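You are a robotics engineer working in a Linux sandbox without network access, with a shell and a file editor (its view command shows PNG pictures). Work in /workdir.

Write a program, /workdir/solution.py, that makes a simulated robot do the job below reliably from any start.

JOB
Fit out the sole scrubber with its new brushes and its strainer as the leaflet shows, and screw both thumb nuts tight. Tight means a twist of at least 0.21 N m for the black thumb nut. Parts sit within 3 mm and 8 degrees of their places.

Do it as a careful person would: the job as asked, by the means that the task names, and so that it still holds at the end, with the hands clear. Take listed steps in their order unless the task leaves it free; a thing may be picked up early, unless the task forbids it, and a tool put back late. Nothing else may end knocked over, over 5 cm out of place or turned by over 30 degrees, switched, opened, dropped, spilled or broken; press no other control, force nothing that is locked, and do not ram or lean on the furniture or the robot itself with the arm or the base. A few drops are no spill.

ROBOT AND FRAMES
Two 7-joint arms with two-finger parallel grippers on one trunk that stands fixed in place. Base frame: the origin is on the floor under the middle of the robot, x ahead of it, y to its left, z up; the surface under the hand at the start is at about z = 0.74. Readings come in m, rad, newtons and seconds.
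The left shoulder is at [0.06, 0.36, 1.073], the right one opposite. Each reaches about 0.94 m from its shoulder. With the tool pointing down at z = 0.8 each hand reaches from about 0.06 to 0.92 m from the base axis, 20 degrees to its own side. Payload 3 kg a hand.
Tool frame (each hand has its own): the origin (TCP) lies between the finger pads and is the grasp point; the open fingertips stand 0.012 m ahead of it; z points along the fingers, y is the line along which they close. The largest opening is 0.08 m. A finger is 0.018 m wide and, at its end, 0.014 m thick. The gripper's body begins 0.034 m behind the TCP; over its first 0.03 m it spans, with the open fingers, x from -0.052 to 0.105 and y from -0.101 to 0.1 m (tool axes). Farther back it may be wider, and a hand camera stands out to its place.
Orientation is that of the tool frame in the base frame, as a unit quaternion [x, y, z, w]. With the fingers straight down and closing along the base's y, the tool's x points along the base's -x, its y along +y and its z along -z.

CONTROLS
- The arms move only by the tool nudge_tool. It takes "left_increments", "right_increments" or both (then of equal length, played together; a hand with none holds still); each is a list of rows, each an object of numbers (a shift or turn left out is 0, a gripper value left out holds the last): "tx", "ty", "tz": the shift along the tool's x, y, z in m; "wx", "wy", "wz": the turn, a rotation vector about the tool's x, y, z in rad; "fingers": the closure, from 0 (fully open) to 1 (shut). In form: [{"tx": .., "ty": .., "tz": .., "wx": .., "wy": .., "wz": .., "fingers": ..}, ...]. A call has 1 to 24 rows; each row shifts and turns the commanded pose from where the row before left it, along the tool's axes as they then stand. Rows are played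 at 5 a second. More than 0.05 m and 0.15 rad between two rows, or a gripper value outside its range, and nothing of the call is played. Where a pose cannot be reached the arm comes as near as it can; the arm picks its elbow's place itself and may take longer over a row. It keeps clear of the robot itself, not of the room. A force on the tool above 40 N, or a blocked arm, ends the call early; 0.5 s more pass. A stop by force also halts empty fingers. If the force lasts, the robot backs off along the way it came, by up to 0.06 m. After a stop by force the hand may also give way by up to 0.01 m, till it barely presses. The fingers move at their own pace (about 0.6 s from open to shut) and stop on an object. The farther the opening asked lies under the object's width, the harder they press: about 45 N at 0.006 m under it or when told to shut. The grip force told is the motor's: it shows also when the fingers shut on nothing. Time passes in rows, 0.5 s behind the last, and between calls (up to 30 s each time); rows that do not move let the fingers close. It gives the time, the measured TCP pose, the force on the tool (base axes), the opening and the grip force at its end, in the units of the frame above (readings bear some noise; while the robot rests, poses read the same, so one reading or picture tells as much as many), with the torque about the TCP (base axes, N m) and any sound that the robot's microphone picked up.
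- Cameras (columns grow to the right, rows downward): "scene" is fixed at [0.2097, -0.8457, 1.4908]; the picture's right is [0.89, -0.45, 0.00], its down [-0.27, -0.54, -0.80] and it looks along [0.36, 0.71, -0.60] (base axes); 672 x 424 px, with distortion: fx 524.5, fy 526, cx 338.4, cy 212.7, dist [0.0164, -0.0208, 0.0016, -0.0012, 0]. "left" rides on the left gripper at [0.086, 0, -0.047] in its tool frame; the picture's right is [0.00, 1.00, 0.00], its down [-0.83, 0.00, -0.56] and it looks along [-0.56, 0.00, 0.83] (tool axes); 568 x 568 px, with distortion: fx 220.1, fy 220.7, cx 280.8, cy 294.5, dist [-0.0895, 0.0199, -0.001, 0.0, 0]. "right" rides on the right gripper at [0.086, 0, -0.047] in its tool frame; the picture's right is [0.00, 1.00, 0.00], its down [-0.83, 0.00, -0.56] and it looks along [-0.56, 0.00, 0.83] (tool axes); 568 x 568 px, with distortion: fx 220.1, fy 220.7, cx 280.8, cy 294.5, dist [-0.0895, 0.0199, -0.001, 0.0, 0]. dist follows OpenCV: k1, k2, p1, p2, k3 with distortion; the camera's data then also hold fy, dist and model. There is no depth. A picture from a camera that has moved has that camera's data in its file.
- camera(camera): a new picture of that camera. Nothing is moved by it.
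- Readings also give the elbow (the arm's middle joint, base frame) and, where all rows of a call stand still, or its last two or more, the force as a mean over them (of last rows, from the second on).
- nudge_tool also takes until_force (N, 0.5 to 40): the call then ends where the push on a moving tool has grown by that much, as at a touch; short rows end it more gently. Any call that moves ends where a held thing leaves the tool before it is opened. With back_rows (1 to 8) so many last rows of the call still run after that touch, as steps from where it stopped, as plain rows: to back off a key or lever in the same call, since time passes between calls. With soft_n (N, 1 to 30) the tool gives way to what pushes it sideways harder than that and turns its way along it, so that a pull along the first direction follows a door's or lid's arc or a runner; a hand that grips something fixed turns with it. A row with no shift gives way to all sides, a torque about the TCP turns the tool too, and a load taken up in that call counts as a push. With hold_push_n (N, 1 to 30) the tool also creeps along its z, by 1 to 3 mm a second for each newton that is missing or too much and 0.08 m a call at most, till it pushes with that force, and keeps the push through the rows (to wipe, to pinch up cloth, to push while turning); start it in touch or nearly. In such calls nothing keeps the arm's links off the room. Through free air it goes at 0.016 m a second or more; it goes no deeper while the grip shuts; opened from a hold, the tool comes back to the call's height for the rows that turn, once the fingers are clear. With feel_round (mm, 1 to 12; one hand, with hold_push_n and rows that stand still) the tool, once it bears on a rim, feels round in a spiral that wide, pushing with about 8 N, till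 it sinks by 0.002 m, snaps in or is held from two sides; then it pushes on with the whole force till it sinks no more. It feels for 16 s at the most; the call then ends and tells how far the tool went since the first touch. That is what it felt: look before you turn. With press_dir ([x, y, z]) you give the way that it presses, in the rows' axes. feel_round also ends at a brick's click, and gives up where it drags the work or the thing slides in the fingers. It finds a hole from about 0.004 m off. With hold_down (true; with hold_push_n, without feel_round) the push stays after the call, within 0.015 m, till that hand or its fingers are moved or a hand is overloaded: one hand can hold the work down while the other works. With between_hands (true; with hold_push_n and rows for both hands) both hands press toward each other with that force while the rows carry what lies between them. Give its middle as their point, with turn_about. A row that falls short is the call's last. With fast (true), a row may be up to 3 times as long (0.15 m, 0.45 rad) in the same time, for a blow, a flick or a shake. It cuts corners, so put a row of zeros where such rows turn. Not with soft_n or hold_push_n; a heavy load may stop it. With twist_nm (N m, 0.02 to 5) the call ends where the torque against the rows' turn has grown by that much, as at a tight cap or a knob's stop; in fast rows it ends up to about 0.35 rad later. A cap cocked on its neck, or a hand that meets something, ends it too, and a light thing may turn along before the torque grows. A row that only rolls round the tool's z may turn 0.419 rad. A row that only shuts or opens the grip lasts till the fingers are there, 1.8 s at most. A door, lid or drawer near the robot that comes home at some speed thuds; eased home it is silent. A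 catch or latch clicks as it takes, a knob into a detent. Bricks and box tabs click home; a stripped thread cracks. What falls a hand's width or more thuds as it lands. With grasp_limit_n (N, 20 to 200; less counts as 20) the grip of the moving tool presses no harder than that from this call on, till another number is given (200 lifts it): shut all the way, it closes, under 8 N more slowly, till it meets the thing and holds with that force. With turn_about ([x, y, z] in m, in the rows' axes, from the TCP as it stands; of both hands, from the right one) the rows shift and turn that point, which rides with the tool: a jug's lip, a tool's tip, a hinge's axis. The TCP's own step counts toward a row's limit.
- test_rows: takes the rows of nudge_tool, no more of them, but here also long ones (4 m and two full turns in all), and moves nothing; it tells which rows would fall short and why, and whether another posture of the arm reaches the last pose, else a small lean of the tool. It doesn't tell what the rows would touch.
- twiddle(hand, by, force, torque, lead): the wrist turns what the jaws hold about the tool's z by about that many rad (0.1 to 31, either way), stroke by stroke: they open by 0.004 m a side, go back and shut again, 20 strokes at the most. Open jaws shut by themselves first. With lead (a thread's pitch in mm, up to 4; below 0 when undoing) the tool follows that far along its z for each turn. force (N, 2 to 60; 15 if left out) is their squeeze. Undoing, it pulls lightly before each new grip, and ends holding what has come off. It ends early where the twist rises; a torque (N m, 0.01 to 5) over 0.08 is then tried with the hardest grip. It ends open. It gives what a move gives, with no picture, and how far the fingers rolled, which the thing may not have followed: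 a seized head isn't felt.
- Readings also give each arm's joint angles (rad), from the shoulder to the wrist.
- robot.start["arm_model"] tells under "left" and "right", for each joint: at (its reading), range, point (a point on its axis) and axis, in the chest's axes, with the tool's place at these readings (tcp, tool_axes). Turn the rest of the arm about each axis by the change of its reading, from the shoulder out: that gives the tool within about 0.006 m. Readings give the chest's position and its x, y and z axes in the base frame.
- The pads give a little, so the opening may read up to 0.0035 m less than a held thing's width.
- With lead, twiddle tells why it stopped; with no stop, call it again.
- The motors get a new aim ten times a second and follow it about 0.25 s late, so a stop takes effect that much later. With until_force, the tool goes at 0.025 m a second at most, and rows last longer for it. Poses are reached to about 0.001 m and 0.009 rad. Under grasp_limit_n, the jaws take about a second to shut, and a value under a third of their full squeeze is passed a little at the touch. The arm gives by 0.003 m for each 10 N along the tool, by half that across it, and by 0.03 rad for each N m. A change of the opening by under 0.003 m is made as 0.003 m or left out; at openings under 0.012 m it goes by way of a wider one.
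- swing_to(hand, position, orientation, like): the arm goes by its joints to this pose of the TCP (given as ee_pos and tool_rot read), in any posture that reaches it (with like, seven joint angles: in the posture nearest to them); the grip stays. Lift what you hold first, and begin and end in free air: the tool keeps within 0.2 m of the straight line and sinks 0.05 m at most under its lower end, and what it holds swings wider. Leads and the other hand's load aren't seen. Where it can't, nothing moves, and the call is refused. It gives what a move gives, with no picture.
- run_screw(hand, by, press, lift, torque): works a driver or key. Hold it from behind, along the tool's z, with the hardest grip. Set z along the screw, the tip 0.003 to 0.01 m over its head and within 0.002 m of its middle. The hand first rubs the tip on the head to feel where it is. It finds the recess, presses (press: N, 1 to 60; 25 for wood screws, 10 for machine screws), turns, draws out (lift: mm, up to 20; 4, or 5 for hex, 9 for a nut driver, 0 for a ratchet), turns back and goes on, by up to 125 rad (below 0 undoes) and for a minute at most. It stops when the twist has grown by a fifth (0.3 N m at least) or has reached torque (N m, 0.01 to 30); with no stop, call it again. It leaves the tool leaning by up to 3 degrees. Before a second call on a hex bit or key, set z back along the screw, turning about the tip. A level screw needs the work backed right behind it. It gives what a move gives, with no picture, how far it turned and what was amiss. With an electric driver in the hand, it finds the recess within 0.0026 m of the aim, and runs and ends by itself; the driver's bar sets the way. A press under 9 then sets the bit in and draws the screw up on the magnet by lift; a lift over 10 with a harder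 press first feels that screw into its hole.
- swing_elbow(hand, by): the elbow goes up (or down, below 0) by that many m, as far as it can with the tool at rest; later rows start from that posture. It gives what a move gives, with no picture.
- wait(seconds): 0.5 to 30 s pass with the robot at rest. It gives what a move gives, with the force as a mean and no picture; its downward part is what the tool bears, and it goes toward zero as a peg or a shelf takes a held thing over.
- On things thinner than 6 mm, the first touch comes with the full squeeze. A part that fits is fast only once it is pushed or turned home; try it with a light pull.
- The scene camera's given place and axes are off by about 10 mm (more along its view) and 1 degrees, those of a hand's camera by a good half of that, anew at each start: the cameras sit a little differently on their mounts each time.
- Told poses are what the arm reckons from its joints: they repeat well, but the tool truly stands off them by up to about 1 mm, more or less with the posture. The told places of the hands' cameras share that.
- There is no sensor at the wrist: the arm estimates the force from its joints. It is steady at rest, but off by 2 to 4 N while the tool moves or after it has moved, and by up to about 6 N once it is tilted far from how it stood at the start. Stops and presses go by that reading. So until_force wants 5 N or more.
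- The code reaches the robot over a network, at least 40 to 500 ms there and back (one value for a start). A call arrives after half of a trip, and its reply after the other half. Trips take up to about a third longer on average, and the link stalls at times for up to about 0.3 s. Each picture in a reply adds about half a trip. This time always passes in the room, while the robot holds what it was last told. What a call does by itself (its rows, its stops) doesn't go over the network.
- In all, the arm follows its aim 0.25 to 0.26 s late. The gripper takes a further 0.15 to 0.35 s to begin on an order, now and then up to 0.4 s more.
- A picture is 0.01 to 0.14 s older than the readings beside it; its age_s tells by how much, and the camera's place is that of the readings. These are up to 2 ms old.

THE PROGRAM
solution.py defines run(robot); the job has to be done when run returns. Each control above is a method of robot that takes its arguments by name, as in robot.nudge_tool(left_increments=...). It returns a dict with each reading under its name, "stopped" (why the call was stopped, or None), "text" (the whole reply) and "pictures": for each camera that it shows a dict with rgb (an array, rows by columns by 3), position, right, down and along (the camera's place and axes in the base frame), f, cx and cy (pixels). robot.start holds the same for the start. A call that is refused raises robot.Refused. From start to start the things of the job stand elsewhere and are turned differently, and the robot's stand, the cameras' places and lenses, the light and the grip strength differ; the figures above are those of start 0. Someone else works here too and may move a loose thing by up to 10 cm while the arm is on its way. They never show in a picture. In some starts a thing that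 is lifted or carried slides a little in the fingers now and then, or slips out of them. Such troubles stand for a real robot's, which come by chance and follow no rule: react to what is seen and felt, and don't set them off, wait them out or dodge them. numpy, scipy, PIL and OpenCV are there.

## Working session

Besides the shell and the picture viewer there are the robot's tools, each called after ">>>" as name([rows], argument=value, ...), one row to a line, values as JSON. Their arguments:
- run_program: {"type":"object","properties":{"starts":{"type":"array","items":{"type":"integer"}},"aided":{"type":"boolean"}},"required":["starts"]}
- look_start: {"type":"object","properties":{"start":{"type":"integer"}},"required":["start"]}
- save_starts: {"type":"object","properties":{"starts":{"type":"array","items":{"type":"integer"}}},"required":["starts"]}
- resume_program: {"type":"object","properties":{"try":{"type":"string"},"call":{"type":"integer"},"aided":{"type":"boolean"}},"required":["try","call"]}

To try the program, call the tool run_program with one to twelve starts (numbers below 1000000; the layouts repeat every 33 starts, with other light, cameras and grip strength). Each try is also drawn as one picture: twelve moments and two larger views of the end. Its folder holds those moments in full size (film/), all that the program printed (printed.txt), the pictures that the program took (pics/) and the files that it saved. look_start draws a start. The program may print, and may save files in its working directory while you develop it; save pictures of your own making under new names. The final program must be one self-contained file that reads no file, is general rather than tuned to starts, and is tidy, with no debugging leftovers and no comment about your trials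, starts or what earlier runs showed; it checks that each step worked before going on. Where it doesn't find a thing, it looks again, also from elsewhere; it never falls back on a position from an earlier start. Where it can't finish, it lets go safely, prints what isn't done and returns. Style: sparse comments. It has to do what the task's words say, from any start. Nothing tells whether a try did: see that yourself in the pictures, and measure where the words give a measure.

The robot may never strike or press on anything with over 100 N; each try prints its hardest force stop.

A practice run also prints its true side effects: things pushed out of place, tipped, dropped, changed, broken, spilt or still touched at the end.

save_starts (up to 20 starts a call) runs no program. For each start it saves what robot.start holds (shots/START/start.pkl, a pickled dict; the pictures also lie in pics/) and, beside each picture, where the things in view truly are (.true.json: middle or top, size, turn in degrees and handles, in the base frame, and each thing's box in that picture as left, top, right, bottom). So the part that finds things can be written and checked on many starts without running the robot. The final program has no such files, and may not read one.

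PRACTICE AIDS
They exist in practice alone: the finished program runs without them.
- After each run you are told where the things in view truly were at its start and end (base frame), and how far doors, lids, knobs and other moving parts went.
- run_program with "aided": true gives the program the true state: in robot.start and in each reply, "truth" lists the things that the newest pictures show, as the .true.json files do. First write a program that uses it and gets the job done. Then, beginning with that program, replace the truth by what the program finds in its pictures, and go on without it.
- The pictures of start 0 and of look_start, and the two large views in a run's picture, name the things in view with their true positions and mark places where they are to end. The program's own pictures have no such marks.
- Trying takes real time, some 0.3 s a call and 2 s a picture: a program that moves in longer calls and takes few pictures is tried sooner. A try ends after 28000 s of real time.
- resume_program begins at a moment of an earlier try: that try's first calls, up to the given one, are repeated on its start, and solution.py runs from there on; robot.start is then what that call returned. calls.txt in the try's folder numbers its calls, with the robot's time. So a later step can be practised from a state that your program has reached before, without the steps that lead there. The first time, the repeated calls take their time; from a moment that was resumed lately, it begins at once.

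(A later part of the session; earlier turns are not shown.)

```bash
cd /workdir && ls && wc -l src/*.py && cat src/a_base.py
```

```text
build.py
cal0.py
cal1.npy
dev.py
geo.py
lay.pkl
lay.py
leaf.py
lib0.py
m1.npy
m2.py
mont.py
pics
q.py
rect.py
runs
shots
sim.py
solution.py
src
st.py
start0
t1.py
t10.py
t2.py
t3.py
t4.py
t5.py
t6.py
t7.py
t8.py
t9.py
v
  339 src/a_base.py
  240 src/b_parts.py
   95 src/c_plan.py
   33 src/collect.py
  313 src/d_job.py
   34 src/dbg.py
   22 src/exp1.py
 1076 total
"""Fit out the sole scrubber as its leaflet shows and screw both thumb nuts tight.

Both hand cameras are first calibrated on the scrubber's body. Each part is then found, taken,
looked at in the fingers, put in its place and checked there before the next one is begun.
"""
from collections import namedtuple
from functools import cached_property
from itertools import combinations, permutations, product

import cv2
import numpy as np
from scipy.ndimage import gaussian_filter1d, map_coordinates
from scipy.optimize import least_squares, linear_sum_assignment
from scipy.spatial.transform import Rotation

MM = 0.001
UP = np.array([0.0, 0.0, 1.0])
DOWN = np.diag([-1.0, 1.0, -1.0])
CAMERA_AT = np.array([0.0855, 0.0, -0.0475])
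CAMERA_AXES = np.array([[0.0, -0.8269, -0.5624], [1.0, 0.0, 0.0], [0.0, -0.5624, 0.8269]])
TABLE_Z = 0.74

# The scrubber, from the middle of its deck; x points from the drain to the back.
BODY_HALF = np.array([0.0817, 0.1243])
BODY_HEIGHT = 0.05
FOOT = 0.02
DRAIN = (-0.058, 0.0)
SLOTS = ((0.02, 0.025), (0.02, -0.025))
SPINDLES = ((0.02, 0.082), (0.02, -0.082))
SPINDLE_HEIGHT = 0.128
POCKET_DEPTH = 0.010
TRAVEL_HEIGHT = 0.24
LOOK_HEIGHT = 0.1


class Trouble(Exception):
    """A step that cannot be finished."""


def turn(axis, angle):
    return Rotation.from_rotvec(np.multiply.outer(angle, np.eye(3)[axis])).as_matrix()


def tool_axes(pose):
    """A pose is (x, y, z, yaw, tilt, roll); a positive tilt raises the camera's side."""
    pose = np.asarray(pose, float)
    return turn(2, pose[..., 3]) @ turn(1, pose[..., 4]) @ turn(0, pose[..., 5]) @ DOWN


def unit(v):
    return v / np.maximum(np.linalg.norm(v, axis=-1, keepdims=True), 1e-12)


def wrap(angle, period=2 * np.pi):
    return (angle + period / 2) % period - period / 2


def at_height(pose, z):
    return np.r_[pose[:2], z, pose[3:]]


def raised(pose, by):
    return pose + [0, 0, by, 0, 0, 0]


class Frame:
    """A level frame: an origin and a turn about the vertical."""

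    def __init__(self, x, y, z, yaw):
        self.origin, self.yaw, self.axes = np.array([x, y, z], float), yaw, turn(2, yaw)

    def to_world(self, points):
        return np.asarray(points, float) @ self.axes.T + self.origin

    def to_local(self, points):
        return (np.asarray(points, float) - self.origin) @ self.axes


class View:
    """A hand camera's picture with its pose, corrected by the mount's calibration."""

    def __init__(self, picture, mount):
        self.rgb = picture["rgb"].astype(np.float32)
        self.focal = np.array([picture["f"], picture.get("fy", picture["f"])])
        self.centre = np.array([picture["cx"], picture["cy"]])
        self.dist = np.array(picture.get("dist", np.zeros(5)), float)
        u, _, vt = np.linalg.svd(np.array([picture[k] for k in ("right", "down", "along")]).T)
        self.told_axes, self.told_at = u @ vt, np.array(picture["position"], float)
        self.tool = self.told_axes @ CAMERA_AXES.T
        self.tcp = self.told_at - self.tool @ CAMERA_AT
        self.set_mount(mount)

    def set_mount(self, mount):
        self.at = self.told_at + self.told_axes @ mount[:3]
        self.axes = self.told_axes @ Rotation.from_rotvec(mount[3:6]).as_matrix()

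    @cached_property
    def edges(self):
        return edge_field(np.log(self.rgb + 30), 0.02)

    @cached_property
    def red_edges(self):
        r, g, b = np.moveaxis(cv2.GaussianBlur(self.rgb, (0, 0), 0.6), -1, 0)
        return edge_field(np.clip((r - g) / (r + g + 20), 0, 0.4), 0.025)

    def project(self, points):
        c = (np.asarray(points, float) - self.at) @ self.axes
        depth = np.maximum(c[..., 2], 1e-4)
        x, y = np.clip(c[..., 0] / depth, -3, 3), np.clip(c[..., 1] / depth, -3, 3)
        k1, k2, p1, p2, k3 = self.dist
        r = x * x + y * y
        gain = 1 + r * (k1 + r * (k2 + r * k3))
        return np.stack([x * gain + 2 * p1 * x * y + p2 * (r + 2 * x * x),
                         y * gain + 2 * p2 * x * y + p1 * (r + 2 * y * y)], -1) * self.focal + self.centre

    def on_plane(self, pixels, z):
        flat = ((np.asarray(pixels, float) - self.centre) / self.focal).reshape(-1, 1, 2)
        flat = cv2.undistortPointsIter(flat, np.eye(3), self.dist, None, None, (3, 30, 1e-8))[:, 0]
        rays = np.c_[flat, np.ones(len(flat))] @ self.axes.T
        return self.at + rays * ((z - self.at[2]) / np.minimum(rays[:, 2], -1e-3))[:, None]

    def inside(self, pixels, border=3):
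        size = np.array(self.rgb.shape[1::-1])
        return ((pixels > border) & (pixels < size - 1 - border)).all(-1)

    def clear_of_hand(self, points):
        """Whether the line of sight to the points passes in front of the fingers."""
        rays = (np.asarray(points, float) - self.at) @ self.tool
        eye = (self.at - self.tcp) @ self.tool
        return rays[..., 0] * (0.015 - eye[2]) > rays[..., 2] * (0.012 - eye[0])

    def sees(self, points):
        return self.inside(self.project(points)) & self.clear_of_hand(points)


def edge_field(image, floor):
    """Per pixel: the edge's doubled direction (cosine, sine) and its strength, all up to 1."""
    gy, gx = np.gradient(np.atleast_3d(cv2.GaussianBlur(image, (0, 0), 0.7)), axis=(0, 1))
    field = np.dstack([(gx * gx - gy * gy).mean(2), (2 * gx * gy).mean(2), (gx * gx + gy * gy).mean(2)])
    return field / (cv2.dilate(field[..., 2], np.ones((3, 3))) + floor ** 2)[..., None]


def sample(image, pixels):
    flat = np.asarray(pixels, np.float32).reshape(-1, 2)
    rows = len(flat) // 1024 + 1
    grid = np.zeros((rows * 1024, 2), np.float32)
    grid[:len(flat)] = flat
    values = cv2.remap(image, grid.reshape(rows, 1024, 2), None, cv2.INTER_LINEAR,
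                       borderMode=cv2.BORDER_REPLICATE)
    return values.reshape(rows * 1024, -1)[:len(flat)].reshape(np.shape(pixels)[:-1] + image.shape[2:])


class Arm:
    """One arm with its camera; keeps track of the commanded pose."""

    def __init__(self, robot, name):
        self.robot, self.name = robot, name
        self.side = 1 if name == "left" else -1
        self.reply = robot.start
        self.mount = np.zeros(6)
        self.shoulder = np.array(robot.start["chest position"]) + robot.start["arm_model"][name]["point"][0]
        self.pose = np.zeros(6)
        self.pose = self.measured()
        self.body = None

    def read(self, what):
        return np.array(self.reply[f"{self.name}_{what}"], float)

    @property
    def table(self):
        return self.body.origin[2] - BODY_HEIGHT

    @property
    def gap(self):
        return float(self.read("finger_gap"))

    def measured(self):
        axes = Rotation.from_quat(self.read("tool_rot")).as_matrix() @ DOWN
        yaw, tilt, roll = Rotation.from_matrix(axes).as_euler("ZYX")
        position = self.read("ee_pos")
        expected = self.bearing(position) + self.side * self.read("joint angles")[6]
        return np.r_[position, expected + wrap(yaw - expected), tilt, roll]

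    def bearing(self, position):
        offset = np.asarray(position)[..., :2] - self.shoulder[:2]
        return np.arctan2(offset[..., 1], offset[..., 0])

    @staticmethod
    def rows(poses):
        axes = tool_axes(poses)
        shifts = np.einsum("nij,ni->nj", axes[:-1], np.diff(poses[:, :3], axis=0))
        turns = Rotation.from_matrix(axes[:-1].transpose(0, 2, 1) @ axes[1:]).as_rotvec()
        return [dict(zip(("tx", "ty", "tz", "wx", "wy", "wz"), map(float, row))) for row in np.c_[shifts, turns]]

    def move(self, *waypoints, step=0.04, opening=None, **options):
        """Go through the waypoints; returns why the arm stopped early, or None."""
        poses = [self.pose]
        for goal in map(np.asarray, waypoints):
            way = goal - poses[-1]
            count = int(np.ceil(max(np.linalg.norm(way[:3]) / step, np.linalg.norm(way[3:]) / 0.125) - 1e-3))
            poses += list(np.linspace(poses[-1], goal, count + 1)[1:])
        if len(poses) == 1:
            poses.append(self.pose)
        if step > 0.015:
            poses.insert(1, 0.7 * poses[0] + 0.3 * poses[1])
            poses.insert(-1, 0.3 * poses[-2] + 0.7 * poses[-1])
        poses = np.array(poses)
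        rows = self.rows(poses)
        if opening is not None:
            rows[0]["fingers"] = float(np.clip(1 - opening / 0.08, 0, 1))
        for first in range(0, len(rows), 24):
            self.reply = self.robot.nudge_tool(**{f"{self.name}_increments": rows[first:first + 24]}, **options)
            self.pose = poses[min(first + 24, len(rows))]
            error = self.measured() - self.pose
            if self.reply["stopped"] or np.linalg.norm(error[:3]) > 0.004 or np.linalg.norm(error[3:]) > 0.03:
                self.pose = self.measured()
                return self.reply["stopped"] or "the arm fell short"
            if "until_force" not in options:
                self.pose = self.pose + 0.25 * error
        return None

    def fingers(self, opening):
        row = {"fingers": float(np.clip(1 - opening / 0.08, 0, 1))}
        self.reply = self.robot.nudge_tool(**{f"{self.name}_increments": [row]})

    def rest(self):
        self.reply = self.robot.wait(seconds=0.5)

    def look(self):
        self.rest()
        return View(self.robot.camera(camera=self.name)["pictures"][self.name], self.mount)


# ---------------------------------------------------------------- the scrubber's body

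def green_mask(view):
    r, g, b = np.moveaxis(cv2.GaussianBlur(view.rgb, (0, 0), 1.0), -1, 0)
    return (g > 1.2 * r + 4) & (g > 0.95 * b)


def rough_body(views):
    """The middle of the largest green patch that has the deck's size, or None."""
    found = []
    for view in views:
        count, labels, stats, _ = cv2.connectedComponentsWithStats(green_mask(view).astype(np.uint8))
        for label in 1 + np.argsort(-stats[1:, 4])[:3]:
            pixels = np.argwhere(labels == label)[::3, ::-1]
            points = view.on_plane(pixels, TABLE_Z + 0.8 * BODY_HEIGHT)[:, :2]
            middle, size, _ = cv2.minAreaRect(points.astype(np.float32))
            misfit = np.abs(np.sort(size) - 2 * BODY_HALF - 0.015).sum()
            if misfit < 0.09:
                long_side = np.linalg.eigh(np.cov(cv2.boxPoints(cv2.minAreaRect(points.astype(np.float32))).T))[1][:, 1]
                found.append((misfit, *middle, wrap(np.arctan2(long_side[1], long_side[0]) - np.pi / 2, np.pi)))
    if not found:
        return None
    _, x, y, yaw = min(found)
    return Frame(x, y, TABLE_Z + BODY_HEIGHT, yaw)


def deck_outline(view, body):
    """Points on those edges of the deck that stand against the table, with their outward normals."""
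    eye = body.to_local(view.at)
    points, normals = [], []
    for axis in (0, 1):
        for sign in (-1, 1):
            if sign * eye[axis] < BODY_HALF[axis] - 0.008:
                edge = np.zeros((32, 3))
                edge[:, axis] = sign * BODY_HALF[axis]
                edge[:, 1 - axis] = np.linspace(-0.9, 0.9, 32) * BODY_HALF[1 - axis]
                points.append(edge)
                normals.append(np.tile(sign * np.eye(3)[axis], (32, 1)))
    return np.concatenate(points), np.concatenate(normals)


def find_edges(view, channel, points, normals, reach, least):
    """Where the channel falls most steeply along each level normal: (found, pixels, image normals)."""
    pixels = view.project(points)
    along = unit(view.project(points + MM * np.cross(UP, normals)) - pixels)
    across = along[:, ::-1] * [1, -1]
    across *= np.sign(((view.project(points + MM * normals) - pixels) * across).sum(1))[:, None]
    steps = np.arange(-reach, reach + 0.01, 0.25)
    line = pixels[:, None] + across[:, None] * steps[:, None]
    profile = np.mean([map_coordinates(channel, (line + k * along[:, None]).T[::-1], order=1, mode="nearest").T
                       for k in (-1.5, -0.5, 0.5, 1.5)], 0)
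    fall = -4 * gaussian_filter1d(profile, 4, axis=1, order=1, mode="nearest")
    k, n = fall[:, 1:-1].argmax(1) + 1, np.arange(len(points))
    before, peak, after = fall[n, k - 1], fall[n, k], fall[n, k + 1]
    offset = steps[k] + 0.125 * np.clip((before - after) / np.minimum(before - 2 * peak + after, -1e-9), -1, 1)
    found = (peak > least) & (np.abs(steps[k]) < reach - 0.5) & view.sees(points)
    return found, pixels + across * offset[:, None], across


def deck_edges(view, body, reach):
    points, normals = deck_outline(view, body)
    r, g, b = np.moveaxis(view.rgb, -1, 0)
    green = g - r - np.maximum(b - g, 0)
    found, pixels, across = find_edges(view, green, body.to_world(points), normals @ body.axes.T, reach, 4.0)
    return points[found], pixels[found], across[found]


def calibrate(views, body, deck_z=None):
    """Fit the camera's mount and the body's place to the deck's outline in all views."""
    x = np.r_[np.zeros(6), body.origin, body.yaw, 0.0]
    height, leeway = (body.origin[2], 0.01) if deck_z is None else (deck_z, 0.0001)

    def residuals(x, edges):
        frame, out = Frame(*x[6:10]), []
        for view, (points, pixels, across) in zip(views, edges):
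            view.set_mount(x[:6])
            out.append(((view.project(frame.to_world(points)) - pixels) * across).sum(1) + x[10])
        return np.concatenate(out)

    def priors(x):
        return np.r_[x[:3] / 0.05, x[3:6] / 0.1, np.full(9, (x[8] - height) / leeway / 10), x[10]]

    for reach in (32, 20, 10, 5, 4):
        for view in views:
            view.set_mount(x[:6])
        edges = [deck_edges(view, Frame(*x[6:10]), reach) for view in views]
        x = least_squares(lambda x: np.r_[residuals(x, edges), priors(x)], x, loss="soft_l1", f_scale=0.3,
                          x_scale="jac", max_nfev=40).x
    misses = np.abs(residuals(x, edges))
    good = (misses < 0.8).sum() > 50 * len(views) and np.median(misses) < 0.4
    return x[:6], Frame(*x[6:10]), good


def refit_body(view, body):
    """The body's place as this one view shows it, which takes out the arm's error in this posture."""
    x = np.zeros(3)

    def moved(x):
        return Frame(*(body.origin + [x[0], x[1], 0]), body.yaw + x[2])

    for reach in (6, 3):
        points, pixels, across = deck_edges(view, moved(x), reach)
        x = least_squares(lambda x: np.r_[((view.project(moved(x).to_world(points)) - pixels) * across).sum(1),
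                                          x / [0.002, 0.002, 0.01]],
                          x, loss="cauchy", f_scale=0.4, x_scale=[0.001, 0.001, 0.01]).x
    return moved(x)
```

```bash
cd /workdir && cat src/b_parts.py
```

```text
# ---------------------------------------------------------------- shapes

class Solid:
    """An upright prism whose ground plan is a rectangle grown by a radius."""

    def __init__(self, radius, bottom, top, half=(0.0, 0.0), frame=Frame(0, 0, 0, 0)):
        self.radius, self.bottom, self.top, self.half, self.frame = radius, bottom, top, np.array(half), frame
        self.highest = frame.origin[2] + top

    def at(self, frame):
        return Solid(self.radius, self.bottom, self.top, self.half, frame)

    def distance(self, points):
        p = self.frame.to_local(points)
        dx, dy = np.abs(p[..., 0]) - self.half[0], np.abs(p[..., 1]) - self.half[1]
        return corner(corner(dx, dy) - self.radius, np.maximum(p[..., 2] - self.top, self.bottom - p[..., 2]))

    def rim(self, z):
        """Points round the prism at that height, with their tangents."""
        if not self.half.any():
            angle = np.linspace(0, 2 * np.pi, 16 if self.radius < 0.01 else 32, endpoint=False)
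            normals = np.c_[np.cos(angle), np.sin(angle), 0 * angle]
            return self.radius * normals + z * UP, np.cross(UP, normals)
        points, tangents = [], []
        for axis, sign in product((0, 1), (-1, 1)):
            middle, along = sign * np.eye(3)[axis] * (self.half[axis] + self.radius), np.eye(3)[1 - axis]
            for share in np.linspace(-0.9, 0.9, 12):
                points.append(middle + along * share * self.half[1 - axis] + z * UP)
                tangents.append(along)
        return np.array(points), np.array(tangents)


class Leaflet:
    """The board behind the scrubber; it leans back from the middle of its lower edge."""
    HALF_WIDTH, LENGTH, LEAN = 0.21, 0.3, 0.47

    def __init__(self, frame):
        self.frame, self.highest = frame, frame.origin[2] + self.LENGTH

    def distance(self, points):
        x, y, z = np.moveaxis(self.frame.to_local(points), -1, 0)
        steepest = self.LEAN - 0.05
        front = z * np.sin(steepest) - x * np.cos(steepest)
        return corner(corner(front, z - self.LENGTH * np.cos(steepest)), np.abs(y) - self.HALF_WIDTH) - 0.004


def corner(a, b):
    """The distance from the meet of two square-standing half spaces, given the distance from each."""
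    return np.hypot(np.maximum(a, 0), np.maximum(b, 0)) + np.minimum(np.maximum(a, b), 0)


def hidden(points, eye, solids, depth=0.2, steps=40):
    rays = points[..., None, :] + unit(eye - points)[..., None, :] * np.linspace(0, depth, steps + 1)[1:, None]
    return np.any([(solid.distance(rays) < -0.0003).any(-1) for solid in solids], 0)


class Kind:
    """A sort of part. Sections are (radius, bottom, top) in mm; its tint is its colour over the table's."""

    def __init__(self, name, sections, grip_height, width, tint, bore=6.5, half=(0, 0), shiny=False):
        self.name, self.grip_height, self.width = name, grip_height * MM, width * MM
        self.tint, self.shiny, self.round = np.array(tint), shiny, not any(half)
        self.solids = [Solid(*np.multiply(section, MM), np.multiply(half, MM)) for section in sections]
        self.height = max(solid.top for solid in self.solids)
        self.radius = max(solid.radius + np.hypot(*solid.half) for solid in self.solids)
        widest = self.solids[0]
        self.hull = Solid(widest.radius, 0, self.height, widest.half)
        rims = [solid.rim(solid.top) for solid in self.solids] + [widest.rim(widest.bottom)]
        if bore:
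            rims.append(Solid(bore * MM, 0, 0).rim(self.height))
        self.points, self.tangents = (np.concatenate(column) for column in zip(*rims))
        self.face = widest.rim(widest.top)[0] * [0.75, 0.75, 1]


RING = [(28, 0, 19), (13, 19, 20)]
STRAINER = Kind("strainer", [(15, 0, 10), (6.7, 10, 28)], 24, 13, (0.58, 0.55, 0.62), bore=0, shiny=True)
STRIP = Kind("red strip brush", [(2.7, 1.2, 13.3), (0, 13.3, 33)], 31, 29.2, (0.5, 0.18, 0.17), bore=0, half=(47, 12))
DISC = Kind("splash disc", [(28, 0, 3), (12.5, 3, 14)], 16.5, 24.6, (0.67, 0.72, 0.85))
BLACK_RING = Kind("black ring", RING, 14, 56.4, (0.16, 0.15, 0.18))
BLUE_RING = Kind("blue ring", RING, 14, 56.4, (0.2, 0.36, 0.8))
WHITE_RING = Kind("white ring", RING, 14, 56.4, (0.86, 0.89, 0.99))
SPACER = Kind("spacer", [(12, 0, 14)], 14, 23, (1.1, 0.77, 0.36))
FLANGE = Kind("clamp flange", [(20, 0, 8.5), (16, 8.5, 12)], 13.5, 37.5, (0.85, 0.72, 0.85), shiny=True)
NUT = Kind("thumb nut", [(16, 4.5, 19.2)], 17, 30.5, (0.3, 0.3, 0.34), bore=0)
STACK = (DISC, BLACK_RING, SPACER, BLUE_RING, SPACER, WHITE_RING, FLANGE, NUT)
KIT = [STRAINER, STRIP, STRIP] + 2 * list(STACK)


class Part:
    def __init__(self, kind, frame):
        self.kind, self.frame = kind, frame

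    @property
    def hull(self):
        return self.kind.hull.at(self.frame)


# ---------------------------------------------------------------- finding things

def grid(reach, step):
    steps = np.arange(-reach, reach + step / 2, step)
    return np.array([(x, y, 0) for x, y in product(steps, steps)])


def edge_votes(view, field, points, tangents, shifts):
    """How well the picture's edges run along the given ones, for each shift and point."""
    along = unit(view.project(points + MM * tangents) - view.project(points))
    wanted = np.c_[along[:, 1] ** 2 - along[:, 0] ** 2, -2 * along[:, 0] * along[:, 1]]
    return (sample(field, view.project(points + shifts[:, None]))[..., :2] * wanted).sum(-1)


def edge_match(part, view, shifts, screens):
    """The mean vote for each shift. A strip's bristles are all edges, so only its red silhouette counts."""
    kind, frame, eye = part.kind, part.frame, part.frame.to_local(view.at)
    shown = ~hidden(kind.points, eye, kind.solids, 0.03, 12)
    if kind is STRIP:
        shown &= ~hidden(kind.points, eye, kind.solids, -0.03, 12)
    points, tangents = frame.to_world(kind.points[shown]), kind.tangents[shown] @ frame.axes.T
    shown = view.sees(points) & ~hidden(points, view.at, screens)
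    if shown.mean() < 0.5:
        return None
    field = view.red_edges if kind is STRIP else view.edges
    return edge_votes(view, field, points[shown], tangents[shown], shifts).mean(-1)


def search(part, views, screens, reach, step, turns):
    """The best match of the part's edges near where it is thought to be: (score, part)."""
    best, shifts = (0.0, part), grid(reach, step)
    for yaw in part.frame.yaw + turns:
        turned = Part(part.kind, Frame(*part.frame.origin, yaw))
        scores = [s for s in (edge_match(turned, view, shifts, screens) for view in views) if s is not None]
        if scores and np.mean(scores, 0).max() > best[0]:
            scores = np.mean(scores, 0)
            best = scores.max(), Part(part.kind, Frame(*(part.frame.origin + shifts[scores.argmax()]), yaw))
    return best


def colour_match(part, views):
    kind, frame = part.kind, part.frame
    face, around = frame.to_world(kind.face), frame.to_world(Solid(kind.radius + 0.014, 0, 0).rim(0)[0])
    tints = [np.median(sample(v.rgb, v.project(face)), 0) / (np.median(sample(v.rgb, v.project(around)), 0) + 1)
             for v in views]
    off = np.log((np.median(tints, 0) + 0.1) / (kind.tint + 0.1))
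    bright, hue = (0.9, 0.45) if kind.shiny else (0.5, 0.3)
    return np.exp(-0.5 * (off.mean() / bright) ** 2 - 0.5 * ((off - off.mean()) ** 2).sum() / hue ** 2)


def locate(part, views, screens, reach):
    """Fit the part to the views, from coarse to fine: (score, part)."""
    for reach, step, swing in ((reach, 0.002, 0.15), (0.003, 0.0007, 0.045), (0.0008, 0.0002, 0.012)):
        score, part = search(part, views, screens, reach, step, np.linspace(-swing, swing, 1 if part.kind.round else 7))
        if score < 0.1:
            return 0.0, part
    return score * colour_match(part, views), part


def nearest_views(views, point, screens, count=4):
    usable = [v for v in views if v.sees(point) and not hidden(point, v.at, screens)]
    return sorted(usable, key=lambda v: np.linalg.norm(v.at - point) ** 2 / (v.at - point)[2])[:count]


def find_leaflet(views, body):
    side, up = np.eye(3)[1], turn(1, Leaflet.LEAN) @ UP
    share, half = np.linspace(0.05, 0.95, 12)[:, None], Leaflet.HALF_WIDTH * side
    points = np.r_[share * half, -share * half, half + 0.2 * share * up, 0.2 * share * up - half]
    tangents = np.repeat([side, up], 24, 0)
    outside = points + 0.02 * np.repeat([-np.eye(3)[0], -np.eye(3)[0], side, -side], 12, 0)
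    frame = Frame(*body.to_world([0.27, 0, -BODY_HEIGHT]), body.yaw)
    for blur, reach, step, swing in ((4, 0.16, 0.01, 0.16), (1.5, 0.012, 0.003, 0.04)):
        fields = [cv2.GaussianBlur(view.edges, (0, 0), blur) for view in views]
        shifts, found = grid(reach, step), []
        for yaw in frame.yaw + np.linspace(-swing, swing, 9):
            turned, votes = Frame(*frame.origin, yaw), []
            for view, field in zip(views, fields):
                shown = view.sees(turned.to_world(points))
                on, off = (edge_votes(view, field, turned.to_world(p[shown]), tangents[shown] @ turned.axes.T, shifts)
                           for p in (points, outside))
                votes.append(on - np.abs(off))
            scores = np.concatenate(votes, 1).mean(1)
            found.append((scores.max(), *(frame.origin + shifts[scores.argmax()]), yaw))
        score, frame = max(found)[0], Frame(*max(found)[1:])
    return Leaflet(frame) if score > 0.15 else None


def plan_view(views, z, deck):
    """The table from above, merged from all views: (points, edge strength, colour)."""
    x, y = np.meshgrid(np.arange(0.29, 1.02, 0.003), np.arange(-0.75, 0.75, 0.003), indexing="ij")
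    points = np.stack([x, y, np.full_like(x, z)], -1)
    total, weights = 0, 1e-9
    for view in views:
        rays, pixels = view.at - points, view.project(points)
        weight = view.sees(points) * (rays[..., 2] / (rays * rays).sum(-1)) ** 3
        if z < deck.frame.origin[2]:
            weight *= deck.distance(points + rays * ((deck.frame.origin[2] - z) / rays[..., 2:])) > 0.003
        strength = cv2.GaussianBlur(sample(view.edges[..., 2], pixels), (0, 0), 2.0)
        total = total + weight[..., None] * np.log(np.dstack([strength + 0.02, sample(view.rgb, pixels) + 10]))
        weights = weights + weight
    merged = np.exp(total / weights[..., None]) * (weights > 1e-3)[..., None]
    return points, merged[..., 0].astype(np.float32), merged[..., 1:]


def find_parts(views, kinds, deck, leaflet):
    """Find one loose part for each of the kinds; those that aren't seen are left out."""
    table = deck.frame.origin[2] - BODY_HEIGHT
    points, strength, colour = plan_view(views, table + 0.012, deck)
    base = Solid(0, -BODY_HEIGHT, 0, BODY_HALF + [0, FOOT], deck.frame)
    free = (base.distance(points) > 0.008) & (leaflet.distance(points) > 0.008)
    strength = (strength - cv2.morphologyEx(strength, cv2.MORPH_OPEN, np.ones((33, 33)))) * free
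    guesses = []
    for kind in {kind for kind in kinds if kind.round}:
        blobs = cv2.GaussianBlur(strength, (0, 0), 0.5 * kind.radius / 0.003)
        peaks = free & (blobs == cv2.dilate(blobs, np.ones((7, 7)))) & (blobs > 0.06)
        guesses += [Part(kind, Frame(x, y, table, 0)) for x, y, _ in points[peaks]]
    if STRIP in kinds:
        red = free & (colour[..., 0] > 1.8 * colour[..., 1]) & (colour[..., 2] < 1.3 * colour[..., 1])
        count, labels = cv2.connectedComponents(red.astype(np.uint8))
        for blob in (points[labels == label][:, :2] for label in range(1, count)):
            if 150 < len(blob) < 1200:
                axis = np.linalg.eigh(np.cov(blob.T))[1][:, 1]
                guesses.append(Part(STRIP, Frame(*blob.mean(0), table, np.arctan2(axis[1], axis[0]))))
    found = [locate(g, nearest_views(views, g.frame.origin + 0.012 * UP, [deck]), [deck], 0.022) for g in guesses]
    return share_out([(score, part) for score, part in found if base.distance(part.frame.origin) > 0.008], kinds)


def share_out(found, kinds):
    """Give each kind its own spot so that the scores add up to the most."""
    spots = []
    for score, part in sorted(found, key=lambda item: -item[0]):
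        for spot in spots:
            if next(iter(spot.values()))[1].hull.distance(part.frame.origin) < 0.01:
                spot.setdefault(part.kind, (score, part))
                break
        else:
            spots.append({part.kind: (score, part)})
    scores = np.array([[spot.get(kind, [0])[0] for spot in spots] for kind in kinds]).reshape(len(kinds), -1)
    pairs = zip(*linear_sum_assignment(scores, maximize=True))
#D    DEBUG['spots'] = spots
    return [spots[j][kinds[i]][1] for i, j in pairs if scores[i, j] > 0.22]
```

```bash
cd /workdir && cat src/c_plan.py src/d_job.py
```

```text
# ---------------------------------------------------------------- choosing grasps

FOREARM, UPPER_ARM, STRETCH = 0.393, 0.327, 0.717
WRIST_BACK, WRIST_ASIDE = 0.207, 0.088
ROLL_RANGE = (-3.3, 1.75)
# Round the wrist: back along the forearm, inward along the wrist's axis, radius.
WRIST_BALLS = np.array([(0, 0, 0.052), (0, 0.04, 0.05), (0, 0.08, 0.05), (-0.04, 0, 0.05), (0.05, 0.08, 0.045),
                        (0.1, 0.07, 0.045), (0.15, 0.05, 0.05), (0.2, 0.02, 0.06)])


def hand_balls(opening):
    """Balls (x, y, z, radius) that fill the fingers, the gripper and its camera, in the tool frame."""
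    balls = [(x, side * (opening / 2 + y), z, 0.004) for x, side in product((-0.005, 0.005), (-1, 1))
             for y, z in ((0.004, 0.008), (0.01, 0.008), (0.011, 0.0), (0.013, -0.008), (0.018, -0.018))]
    for y, z in product(np.linspace(-0.093, 0.093, 17), (-0.045, -0.066, -0.09)):
        bulge = 0.009 + 0.2 * (1 - abs(y) / 0.1) * (-0.034 - z)
        balls += [(bulge, y, z, 0.012), (-bulge, y, z, 0.012)]
    balls += [(0.091, y, -0.056, 0.021) for y in (-0.01, 0.01)]
    balls += [(0.07, 0, -0.08, 0.02), (0.045, 0, -0.095, 0.02)]
    balls += [(-0.045, y, -0.13, 0.03) for y in (-0.045, 0, 0.045)]
    balls += [(0, 0, z, 0.048) for z in (-0.14, -0.18, -0.22)]
    return np.array(balls)


def wrist(arm, poses):
    """The wrist's middle, the way back along the forearm and the wrist's axis, with the elbow up."""
    fingers = tool_axes(poses)[..., 2]
    top = poses[..., :3] - WRIST_BACK * fingers
    back = unit(arm.shoulder - top)
    for _ in range(2):
        axis = unit(np.cross(back, fingers))
        middle = top + WRIST_ASIDE * np.cross(fingers, axis)
        span, line = np.linalg.norm(arm.shoulder - middle, axis=-1, keepdims=True), unit(arm.shoulder - middle)
        bend = np.arccos(np.clip((FOREARM ** 2 + span ** 2 - UPPER_ARM ** 2) / (2 * FOREARM * span), -1, 1)) + 0.2
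        back = np.cos(bend) * line + np.sin(bend) * unit(UP - line * line[..., 2:])
    return middle, back, arm.side * axis


def stretch(arm, poses):
    return np.linalg.norm(wrist(arm, poses)[0] - arm.shoulder, axis=-1)


def within_reach(arm, pose):
    pose = np.array(pose, float)
    for _ in range(3):
        pose[:2] += max(stretch(arm, pose) - STRETCH + 0.005, 0) * unit(arm.shoulder[:2] - pose[:2])
    return pose


def clearances(arm, poses, opening, obstacles):
    """For each pose, how far the hand, wrist and forearm stay from the table and from each obstacle."""
    hand = hand_balls(opening)
    middle, back, inward = (v[:, None] for v in wrist(arm, poses))
    centres = np.concatenate([poses[:, None, :3] + hand[:, :3] @ tool_axes(poses).transpose(0, 2, 1),
                              middle + WRIST_BALLS[:, :1] * back + WRIST_BALLS[:, 1:2] * inward], 1)
    radii = np.r_[hand[:, 3], WRIST_BALLS[:, 2]]
    room = np.ones((len(poses), len(obstacles) + 1))
    room[:, -1] = (centres[..., 2] - radii - arm.table)[:, radii > 0.01].min(1)
    for k, obstacle in enumerate(obstacles):
        near = obstacle.distance(poses[:, :3]) < (0.15 if obstacle.highest < arm.table + 0.06 else 0.5)
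        room[near, k] = (obstacle.distance(centres[near]) - radii).min(1)
    return room


def pose_costs(arm, poses, opening, obstacles):
    """What speaks against each pose; infinite where it is out of reach or touches something."""
    flat = poses.reshape(-1, 6)
    roll = arm.side * (flat[:, 3] - arm.bearing(flat))
    span = np.maximum(stretch(arm, flat), stretch(arm, raised(flat, LOOK_HEIGHT)))
    fit = (span < STRETCH) & (roll > ROLL_RANGE[0]) & (roll < ROLL_RANGE[1])
    room = np.zeros((len(flat), len(obstacles) + 1))
    room[fit] = clearances(arm, flat[fit], opening, obstacles)
    costs = (3 * ((np.maximum(0.016 - room, 0) / 0.01) ** 2).sum(1) + (np.maximum(span - 0.68, 0) / 0.025) ** 2
             + 0.3 * flat[:, 3] ** 2 + 0.1 * roll ** 2 + 8 * flat[:, 4] ** 2)
#D    DEBUG['room'] = room
    return np.where(room.min(1) > 0.0025, costs, np.inf).reshape(poses.shape[:-1])


def grasps_for(kind, upright=False):
    """Rows of (offset along the part, tilt)."""
    offsets = [0.0] if kind.round else np.linspace(-0.036, 0.036, 13)
    return np.array(list(product(offsets, [0.0] if upright else np.radians(np.arange(-30, 46, 5)))))


def grip_poses(part, grasps):
    """For each grasp, the tool's poses at every yaw that the part allows."""
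    kind, frame = part.kind, part.frame
    yaws = np.radians(np.arange(-230, 231, 10)) if kind.round else wrap(frame.yaw, np.pi) + np.pi * np.arange(-1, 2)
    offset, tilt, yaw = np.broadcast_arrays(*grasps.T[..., None], yaws)
    tips = 0.012 * (np.cos(tilt) - 1) + 0.009 * np.abs(np.sin(tilt))
    x, y, z = frame.origin
    return np.stack([x + offset * np.cos(yaw), y + offset * np.sin(yaw), z + kind.grip_height + tips,
                     yaw, tilt, 0 * yaw], -1)


# ---------------------------------------------------------------- the job

Place = namedtuple("Place", "kind x y z")
Plan = namedtuple("Plan", "cost arm part pick place put")
CALIBRATION_POSES = ((-0.04, 0.05, 0.0, -0.3), (0.03, 0.07, 0.9, 0.15), (0.03, 0.05, 0.0, 0.4),
                     (0.0, 0.02, -1.3, 0.1), (-0.03, 0.03, -2.6, 0.0))
SURVEY_SPOTS = ((0.45, 0.13), (0.62, 0.13), (0.78, 0.15), (0.78, 0.43), (0.62, 0.45), (0.45, 0.43))
SEEN = 0.2


def steps():
    """The leaflet's steps, each a list of places on the body."""
    yield [Place(STRAINER, *DRAIN, -POCKET_DEPTH)]
    yield [Place(STRIP, *slot, -POCKET_DEPTH) for slot in SLOTS]
    z = 0.0
    for kind in STACK:
        yield [Place(kind, *spindle, z) for spindle in SPINDLES]
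        z += kind.height


def part_at(place, body):
    return Part(place.kind, Frame(*body.to_world(place[1:]), body.yaw))


class Job:
    def __init__(self, robot):
        self.robot = robot
        self.arms = [Arm(robot, name) for name in ("left", "right")]
        self.leaflet, self.loose, self.fitted = None, [], []

    # ------------------------------------------------------------ getting about

    @staticmethod
    def deck(arm):
        return Solid(0, -BODY_HEIGHT, 0, BODY_HALF, arm.body)

    def obstacles(self, arm, but=None):
        """All that stands on the table but one loose part, or but what belongs to one place."""
        spindles = [s for s in SPINDLES if not isinstance(but, Place) or s != but[1:3]]
        things = [self.deck(arm), Solid(0, -BODY_HEIGHT, 0.008 - BODY_HEIGHT, BODY_HALF + [0, FOOT], arm.body)]
        things += [Solid(0.006, 0, SPINDLE_HEIGHT, frame=Frame(*arm.body.to_world([*s, 0]), 0)) for s in spindles]
        things += [part_at(p, arm.body).hull for p in self.fitted if p.z < 0 or p[1:3] in spindles]
        things += [part.hull for part in self.loose if part is not but]
        return things + [self.leaflet] * (self.leaflet is not None)

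    def travel(self, arm, goal, opening=None):
        """Go up, across and down to the goal."""
        for extra in (0.0, 0.03, 0.06, 0.09):
            ends = [at_height(pose, max(pose[2], arm.table + TRAVEL_HEIGHT + extra)) for pose in (arm.pose, goal)]
            path = np.array([within_reach(arm, pose) for pose in np.linspace(*ends, 25)])
            if self.leaflet is None or (clearances(arm, path, 0.08, [self.leaflet]).min() > 0.02
                                        and self.leaflet.distance(path[:, :3]).min() > 0.1):
                break
        if np.allclose(path, np.linspace(*ends, 25)):
            path = ends
        else:
            path = path[::6]
        stopped = arm.move(*path, goal, opening=opening)
#D        if stopped: log('travel stopped', stopped, arm.pose, goal)
        return stopped

    def park(self, arm):
        pose = np.array([0.36, arm.side * 0.56, TABLE_Z + 0.3, 0, 0, 0])
        if np.abs(arm.pose - pose).max() > 0.03:
            self.travel(arm, pose)

    def use(self, arm):
        self.park(self.arms[self.arms[0] is arm])

    # ------------------------------------------------------------ looking round

    def find_body(self):
        body = rough_body([View(self.robot.start["pictures"][arm.name], arm.mount) for arm in self.arms])
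        for arm in self.arms:
            arm.body = body or Frame(0, 0, TABLE_Z + BODY_HEIGHT, 0)
        for arm, x in product(self.arms, (0.5, 0.65)):
            if body is None:
                self.use(arm)
                self.travel(arm, np.array([x, arm.side * 0.1, TABLE_Z + 0.34, 0, 0, 0]))
                body = rough_body([arm.look()])
        if body is None:
            raise Trouble("the scrubber's body is not to be seen")
        for arm in self.arms:
            arm.body = body

    def calibrate(self, arm):
        """Find the camera's mount and the body from views of the deck and one light touch on it."""
        self.use(arm)
        views = []
        for height in (0.195, 0.24):
            for x, y, yaw, tilt in CALIBRATION_POSES:
                pose = np.r_[arm.body.to_world([x, arm.side * y, height]), arm.side * yaw, tilt, 0]
                self.travel(arm, within_reach(arm, pose), opening=0.08)
                views.append(arm.look())
            _, body, good = calibrate(views, arm.body)
            if good:
                break
        else:
            raise Trouble(f"the {arm.name} camera does not make out the deck's edges")
        pose = np.r_[body.to_world([-0.045, arm.side * 0.07, 0.024]), 0, 0, 0]
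        self.travel(arm, pose, opening=0.02)
        touched = arm.move(raised(pose, -0.024), step=0.002, until_force=5)
        arm.rest()
        deck_z = arm.measured()[2] - 0.012 if touched else None
        arm.mount, arm.body, _ = calibrate(views, body, deck_z)
#D        log('cal', arm.name, arm.mount * 1000, arm.body.origin, round(arm.body.yaw, 4), bool(touched))

    def survey(self, shift=0.0):
        """Find the loose parts afresh, and the leaflet if it is not yet known."""
        views = []
        for arm in sorted(self.arms, key=lambda arm: abs(arm.pose[1])):
            self.use(arm)
            for x, y in SURVEY_SPOTS:
                pose = np.array([x - abs(shift), arm.side * (y + shift), arm.table + 0.25, 8 * shift, 0, 0])
                self.travel(arm, within_reach(arm, pose), opening=0.08)
                views.append(arm.look())
        self.leaflet = self.leaflet or find_leaflet(views, arm.body)
        if self.leaflet is None:
            raise Trouble("the leaflet's stand is not to be seen")
        wanted = list(KIT)
        for place in self.fitted:
            wanted.remove(place.kind)
        self.loose = find_parts(views, wanted, self.deck(arm), self.leaflet)
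#D        log('survey', len(self.loose), 'of', len(wanted)); note('survey', job=self)

    # ------------------------------------------------------------ planning

    def pick_options(self, arm, part, grasps):
        poses = grip_poses(part, grasps)
        return poses, pose_costs(arm, poses, part.kind.width + 0.012, self.obstacles(arm, part))

    def put_options(self, arm, place, grasps):
        poses = grip_poses(part_at(place, arm.body), grasps)
        if place.z >= 0:
            poses[..., 2] = np.maximum(poses[..., 2], arm.body.origin[2] + SPINDLE_HEIGHT - 0.029)
        return poses, pose_costs(arm, poses, release_opening(place.kind), self.obstacles(arm, place))

    def direct_plan(self, part, place):
        grasps = grasps_for(part.kind, upright=part.kind is NUT)
        plans = []
        for arm in self.arms:
            (picks, pick_costs), (puts, put_costs) = self.pick_options(arm, part, grasps), self.put_options(arm, place, grasps)
            costs = pick_costs.min(1) + put_costs.min(1)
            k = costs.argmin()
            plans.append(Plan(costs[k], arm, part, picks[k, pick_costs[k].argmin()], place, puts[k, put_costs[k].argmin()]))
        return min(plans, key=lambda plan: plan.cost)

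    def staging_plan(self, part, place):
        """A way to lay the part down where it can be taken well; its place is None."""
        grasps, best = grasps_for(part.kind), None
        for arm in self.arms:
            picks, costs = self.pick_options(arm, part, grasps)
            k, j = np.unravel_index(costs.argmin(), costs.shape)
            if best is None or costs[k, j] < best.cost:
                best, grasp = Plan(costs[k, j], arm, part, picks[k, j], None, None), grasps[k:k + 1]
        if np.isinf(best.cost):
            return None
        arm = best.arm
        obstacles = self.obstacles(arm, part)
        spots = np.array(list(product(np.arange(0.38, 0.75, 0.02), np.arange(-0.4, 0.41, 0.02), [arm.table])))
        room = np.min([obstacle.distance(spots) for obstacle in obstacles], 0) - part.kind.radius
        way = np.linalg.norm(spots - part_at(place, arm.body).frame.origin, axis=1)
        for spot in spots[np.argsort(way - 8 * np.minimum(room, 0.05))][:40]:
            laid = Part(part.kind, Frame(*spot, 0))
            puts = grip_poses(laid, grasp)[0]
            costs = pose_costs(arm, puts, part.kind.width + 0.012, obstacles)
            if costs.min() < 12 and self.direct_plan(laid, place).cost < 20:
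                return best._replace(place=laid, put=puts[costs.argmin()])
        return None

    def choose(self, places):
        parts = [part for part in self.loose if part.kind is places[0].kind]
        plans = {(part, place): self.direct_plan(part, place) for part in parts for place in places}
        count = min(len(parts), len(places))
        if not count:
            return None
        pairings = [[plans[pair] for pair in zip(some, others)]
                    for some in permutations(parts, count) for others in combinations(places, count)]
        pairing = min(pairings, key=lambda pairing: sum(min(plan.cost, 100) for plan in pairing))
        plan = min(pairing, key=lambda plan: plan.cost)
        if plan.cost > 20:
            staged = self.staging_plan(plan.part, plan.place)
            if staged and staged.cost + 15 < plan.cost:
                return staged
        return plan if np.isfinite(plan.cost) else None

    # ------------------------------------------------------------ handling

    def take(self, plan):
        """Look at the part closely and grip it. Returns the view of it in the fingers, or None."""
        arm, part, kind = plan.arm, plan.part, plan.part.kind
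        opening = kind.width + 0.012
        self.use(arm)
        if self.travel(arm, raised(plan.pick, LOOK_HEIGHT), opening=0.08):
            return None
        view = arm.look()
        score, seen = locate(part, [view], [self.deck(arm)], 0.008)
#D        note('pick', view, part=seen); log(' look %.2f' % score, (seen.frame.origin - part.frame.origin)[:2] * 1000)
        if score < SEEN:
            return None
        pose = np.r_[seen.frame.to_world(part.frame.to_local(plan.pick[:3])), plan.pick[3:]]
        pose[3] += seen.frame.yaw - part.frame.yaw
        part.frame = seen.frame
        arm.move(raised(pose, LOOK_HEIGHT - 0.01), opening=opening)
        stopped = arm.move(pose, step=0.005, until_force=8)
        if stopped and arm.pose[2] > pose[2] + 0.002:
#D            log(' descent stopped', stopped, (arm.pose - pose) * 1000, arm.read('contact_force'))
            arm.move(raised(arm.pose, LOOK_HEIGHT))
            return None
        arm.fingers(0)
        view = arm.look()
#D        note('grip', view, part=part, gap=arm.gap, pose=arm.measured()); log(' gap %.1f' % ((arm.gap - kind.width) * 1000), (arm.measured() - pose) * 1000)
        if abs(arm.gap - kind.width) > 0.003:
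            arm.fingers(opening)
            arm.move(raised(pose, LOOK_HEIGHT))
            return None
        return view

    def carry(self, arm, kind, goal):
        lifted = arm.move(raised(arm.pose, LOOK_HEIGHT))
        stopped = lifted or self.travel(arm, goal)
#D        if stopped: log(' carry stopped', stopped, arm.gap)
        return not stopped and abs(arm.gap - kind.width) < 0.003

    def lay_down(self, plan):
        arm, pose = plan.arm, plan.put
        if not self.carry(arm, plan.part.kind, raised(pose, 0.04)):
            return False
        arm.move(raised(pose, -0.006), step=0.004, until_force=6)
        arm.fingers(min(plan.part.kind.width + 0.02, 0.08))
        arm.move(raised(arm.pose, LOOK_HEIGHT))
        return False

    def put(self, plan, gripped):
        arm, place, kind = plan.arm, plan.place, plan.part.kind
        over = within_reach(arm, at_height(plan.put, arm.table + TRAVEL_HEIGHT))
        if not self.carry(arm, kind, over):
            return False
        view = arm.look()
        body = refit_body(view, arm.body)
#D        note('over', view, gap=arm.gap, body=body); log(' body', (body.origin - arm.body.origin)[:2] * 1000, round(body.yaw - arm.body.yaw, 4), 'gap %.1f' % ((arm.gap - kind.width) * 1000))
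        pose = np.r_[body.to_world(arm.body.to_local(plan.put[:3])), plan.put[3] + body.yaw - arm.body.yaw, plan.put[4:]]
        arm.move(at_height(pose, over[2] - 0.015))
        if kind is NUT:
            done = self.screw(arm, pose)
        else:
            stopped = arm.move(raised(pose, -0.004 * (place.z < 0)), step=0.004, until_force=8)
            arm.rest()
#D            log(' in', bool(stopped), (arm.measured() - pose) * 1000, arm.read('contact_force')); note('in', arm.look())
            done = arm.measured()[2] < pose[2] + 0.003
            arm.fingers(release_opening(kind))
        arm.move(at_height(arm.pose, over[2] - 0.03))
        self.travel(arm, over, opening=0.08)
        view = arm.look()
        score, seen = locate(part_at(place, body), [view], [self.deck(arm)][:place.z >= 0] or [self.leaflet], 0.004)
#D        note('done', view, place=place, body=body); log(' seated %.2f' % score, (seen.frame.origin - part_at(place, body).frame.origin)[:2] * 1000)
        return done

    def screw(self, arm, pose):
        arm.move(pose, step=0.003, until_force=6)
#D        log(' nut touch', (arm.measured() - pose) * 1000)
        for _ in range(6):
            arm.reply = self.robot.twiddle(hand=arm.name, by=25, force=30, torque=0.3, lead=1.25)
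            arm.pose = arm.measured()
#D            log(' twiddle', arm.reply['stopped'], arm.reply['fingers rolled'], (arm.pose - pose)[:3] * 1000, arm.read('wrist_torque'))
            if arm.reply["stopped"] and "torque" in arm.reply["stopped"]:
                return True
        return False

    def fit(self, places):
        places, failures = list(places), 0
        while places:
            plan = self.choose(places)
#D            log(places[0].kind.name, *((plan.arm.name, '%.1f' % plan.cost, plan.pick, plan.put, type(plan.place).__name__) if plan else ('no plan',)))
            gripped = plan and self.take(plan)
            if gripped and isinstance(plan.place, Part):
                self.lay_down(plan)
                plan.part.frame = plan.place.frame
            elif gripped and self.put(plan, gripped):
                places.remove(plan.place)
                self.loose.remove(plan.part)
                self.fitted.append(plan.place)
            else:
                failures += 1
                if failures > 3:
                    raise Trouble(f"a {places[0].kind.name} could not be fitted")
                self.survey(0.03 * (failures % 3 - 1))

    def work(self):
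        self.find_body()
        for arm in self.arms:
            self.calibrate(arm)
        self.survey()
        for places in steps():
            self.fit(places)


def release_opening(kind):
    return kind.width + (0.006 if kind is STRIP else 0.012)


def run(robot):
#D    robot = Spy(robot)
    job = Job(robot)
    try:
        job.work()
    except Trouble as trouble:
        print("Not done:", trouble)
    for arm in job.arms:
        job.park(arm)
#D    robot.finish()
```

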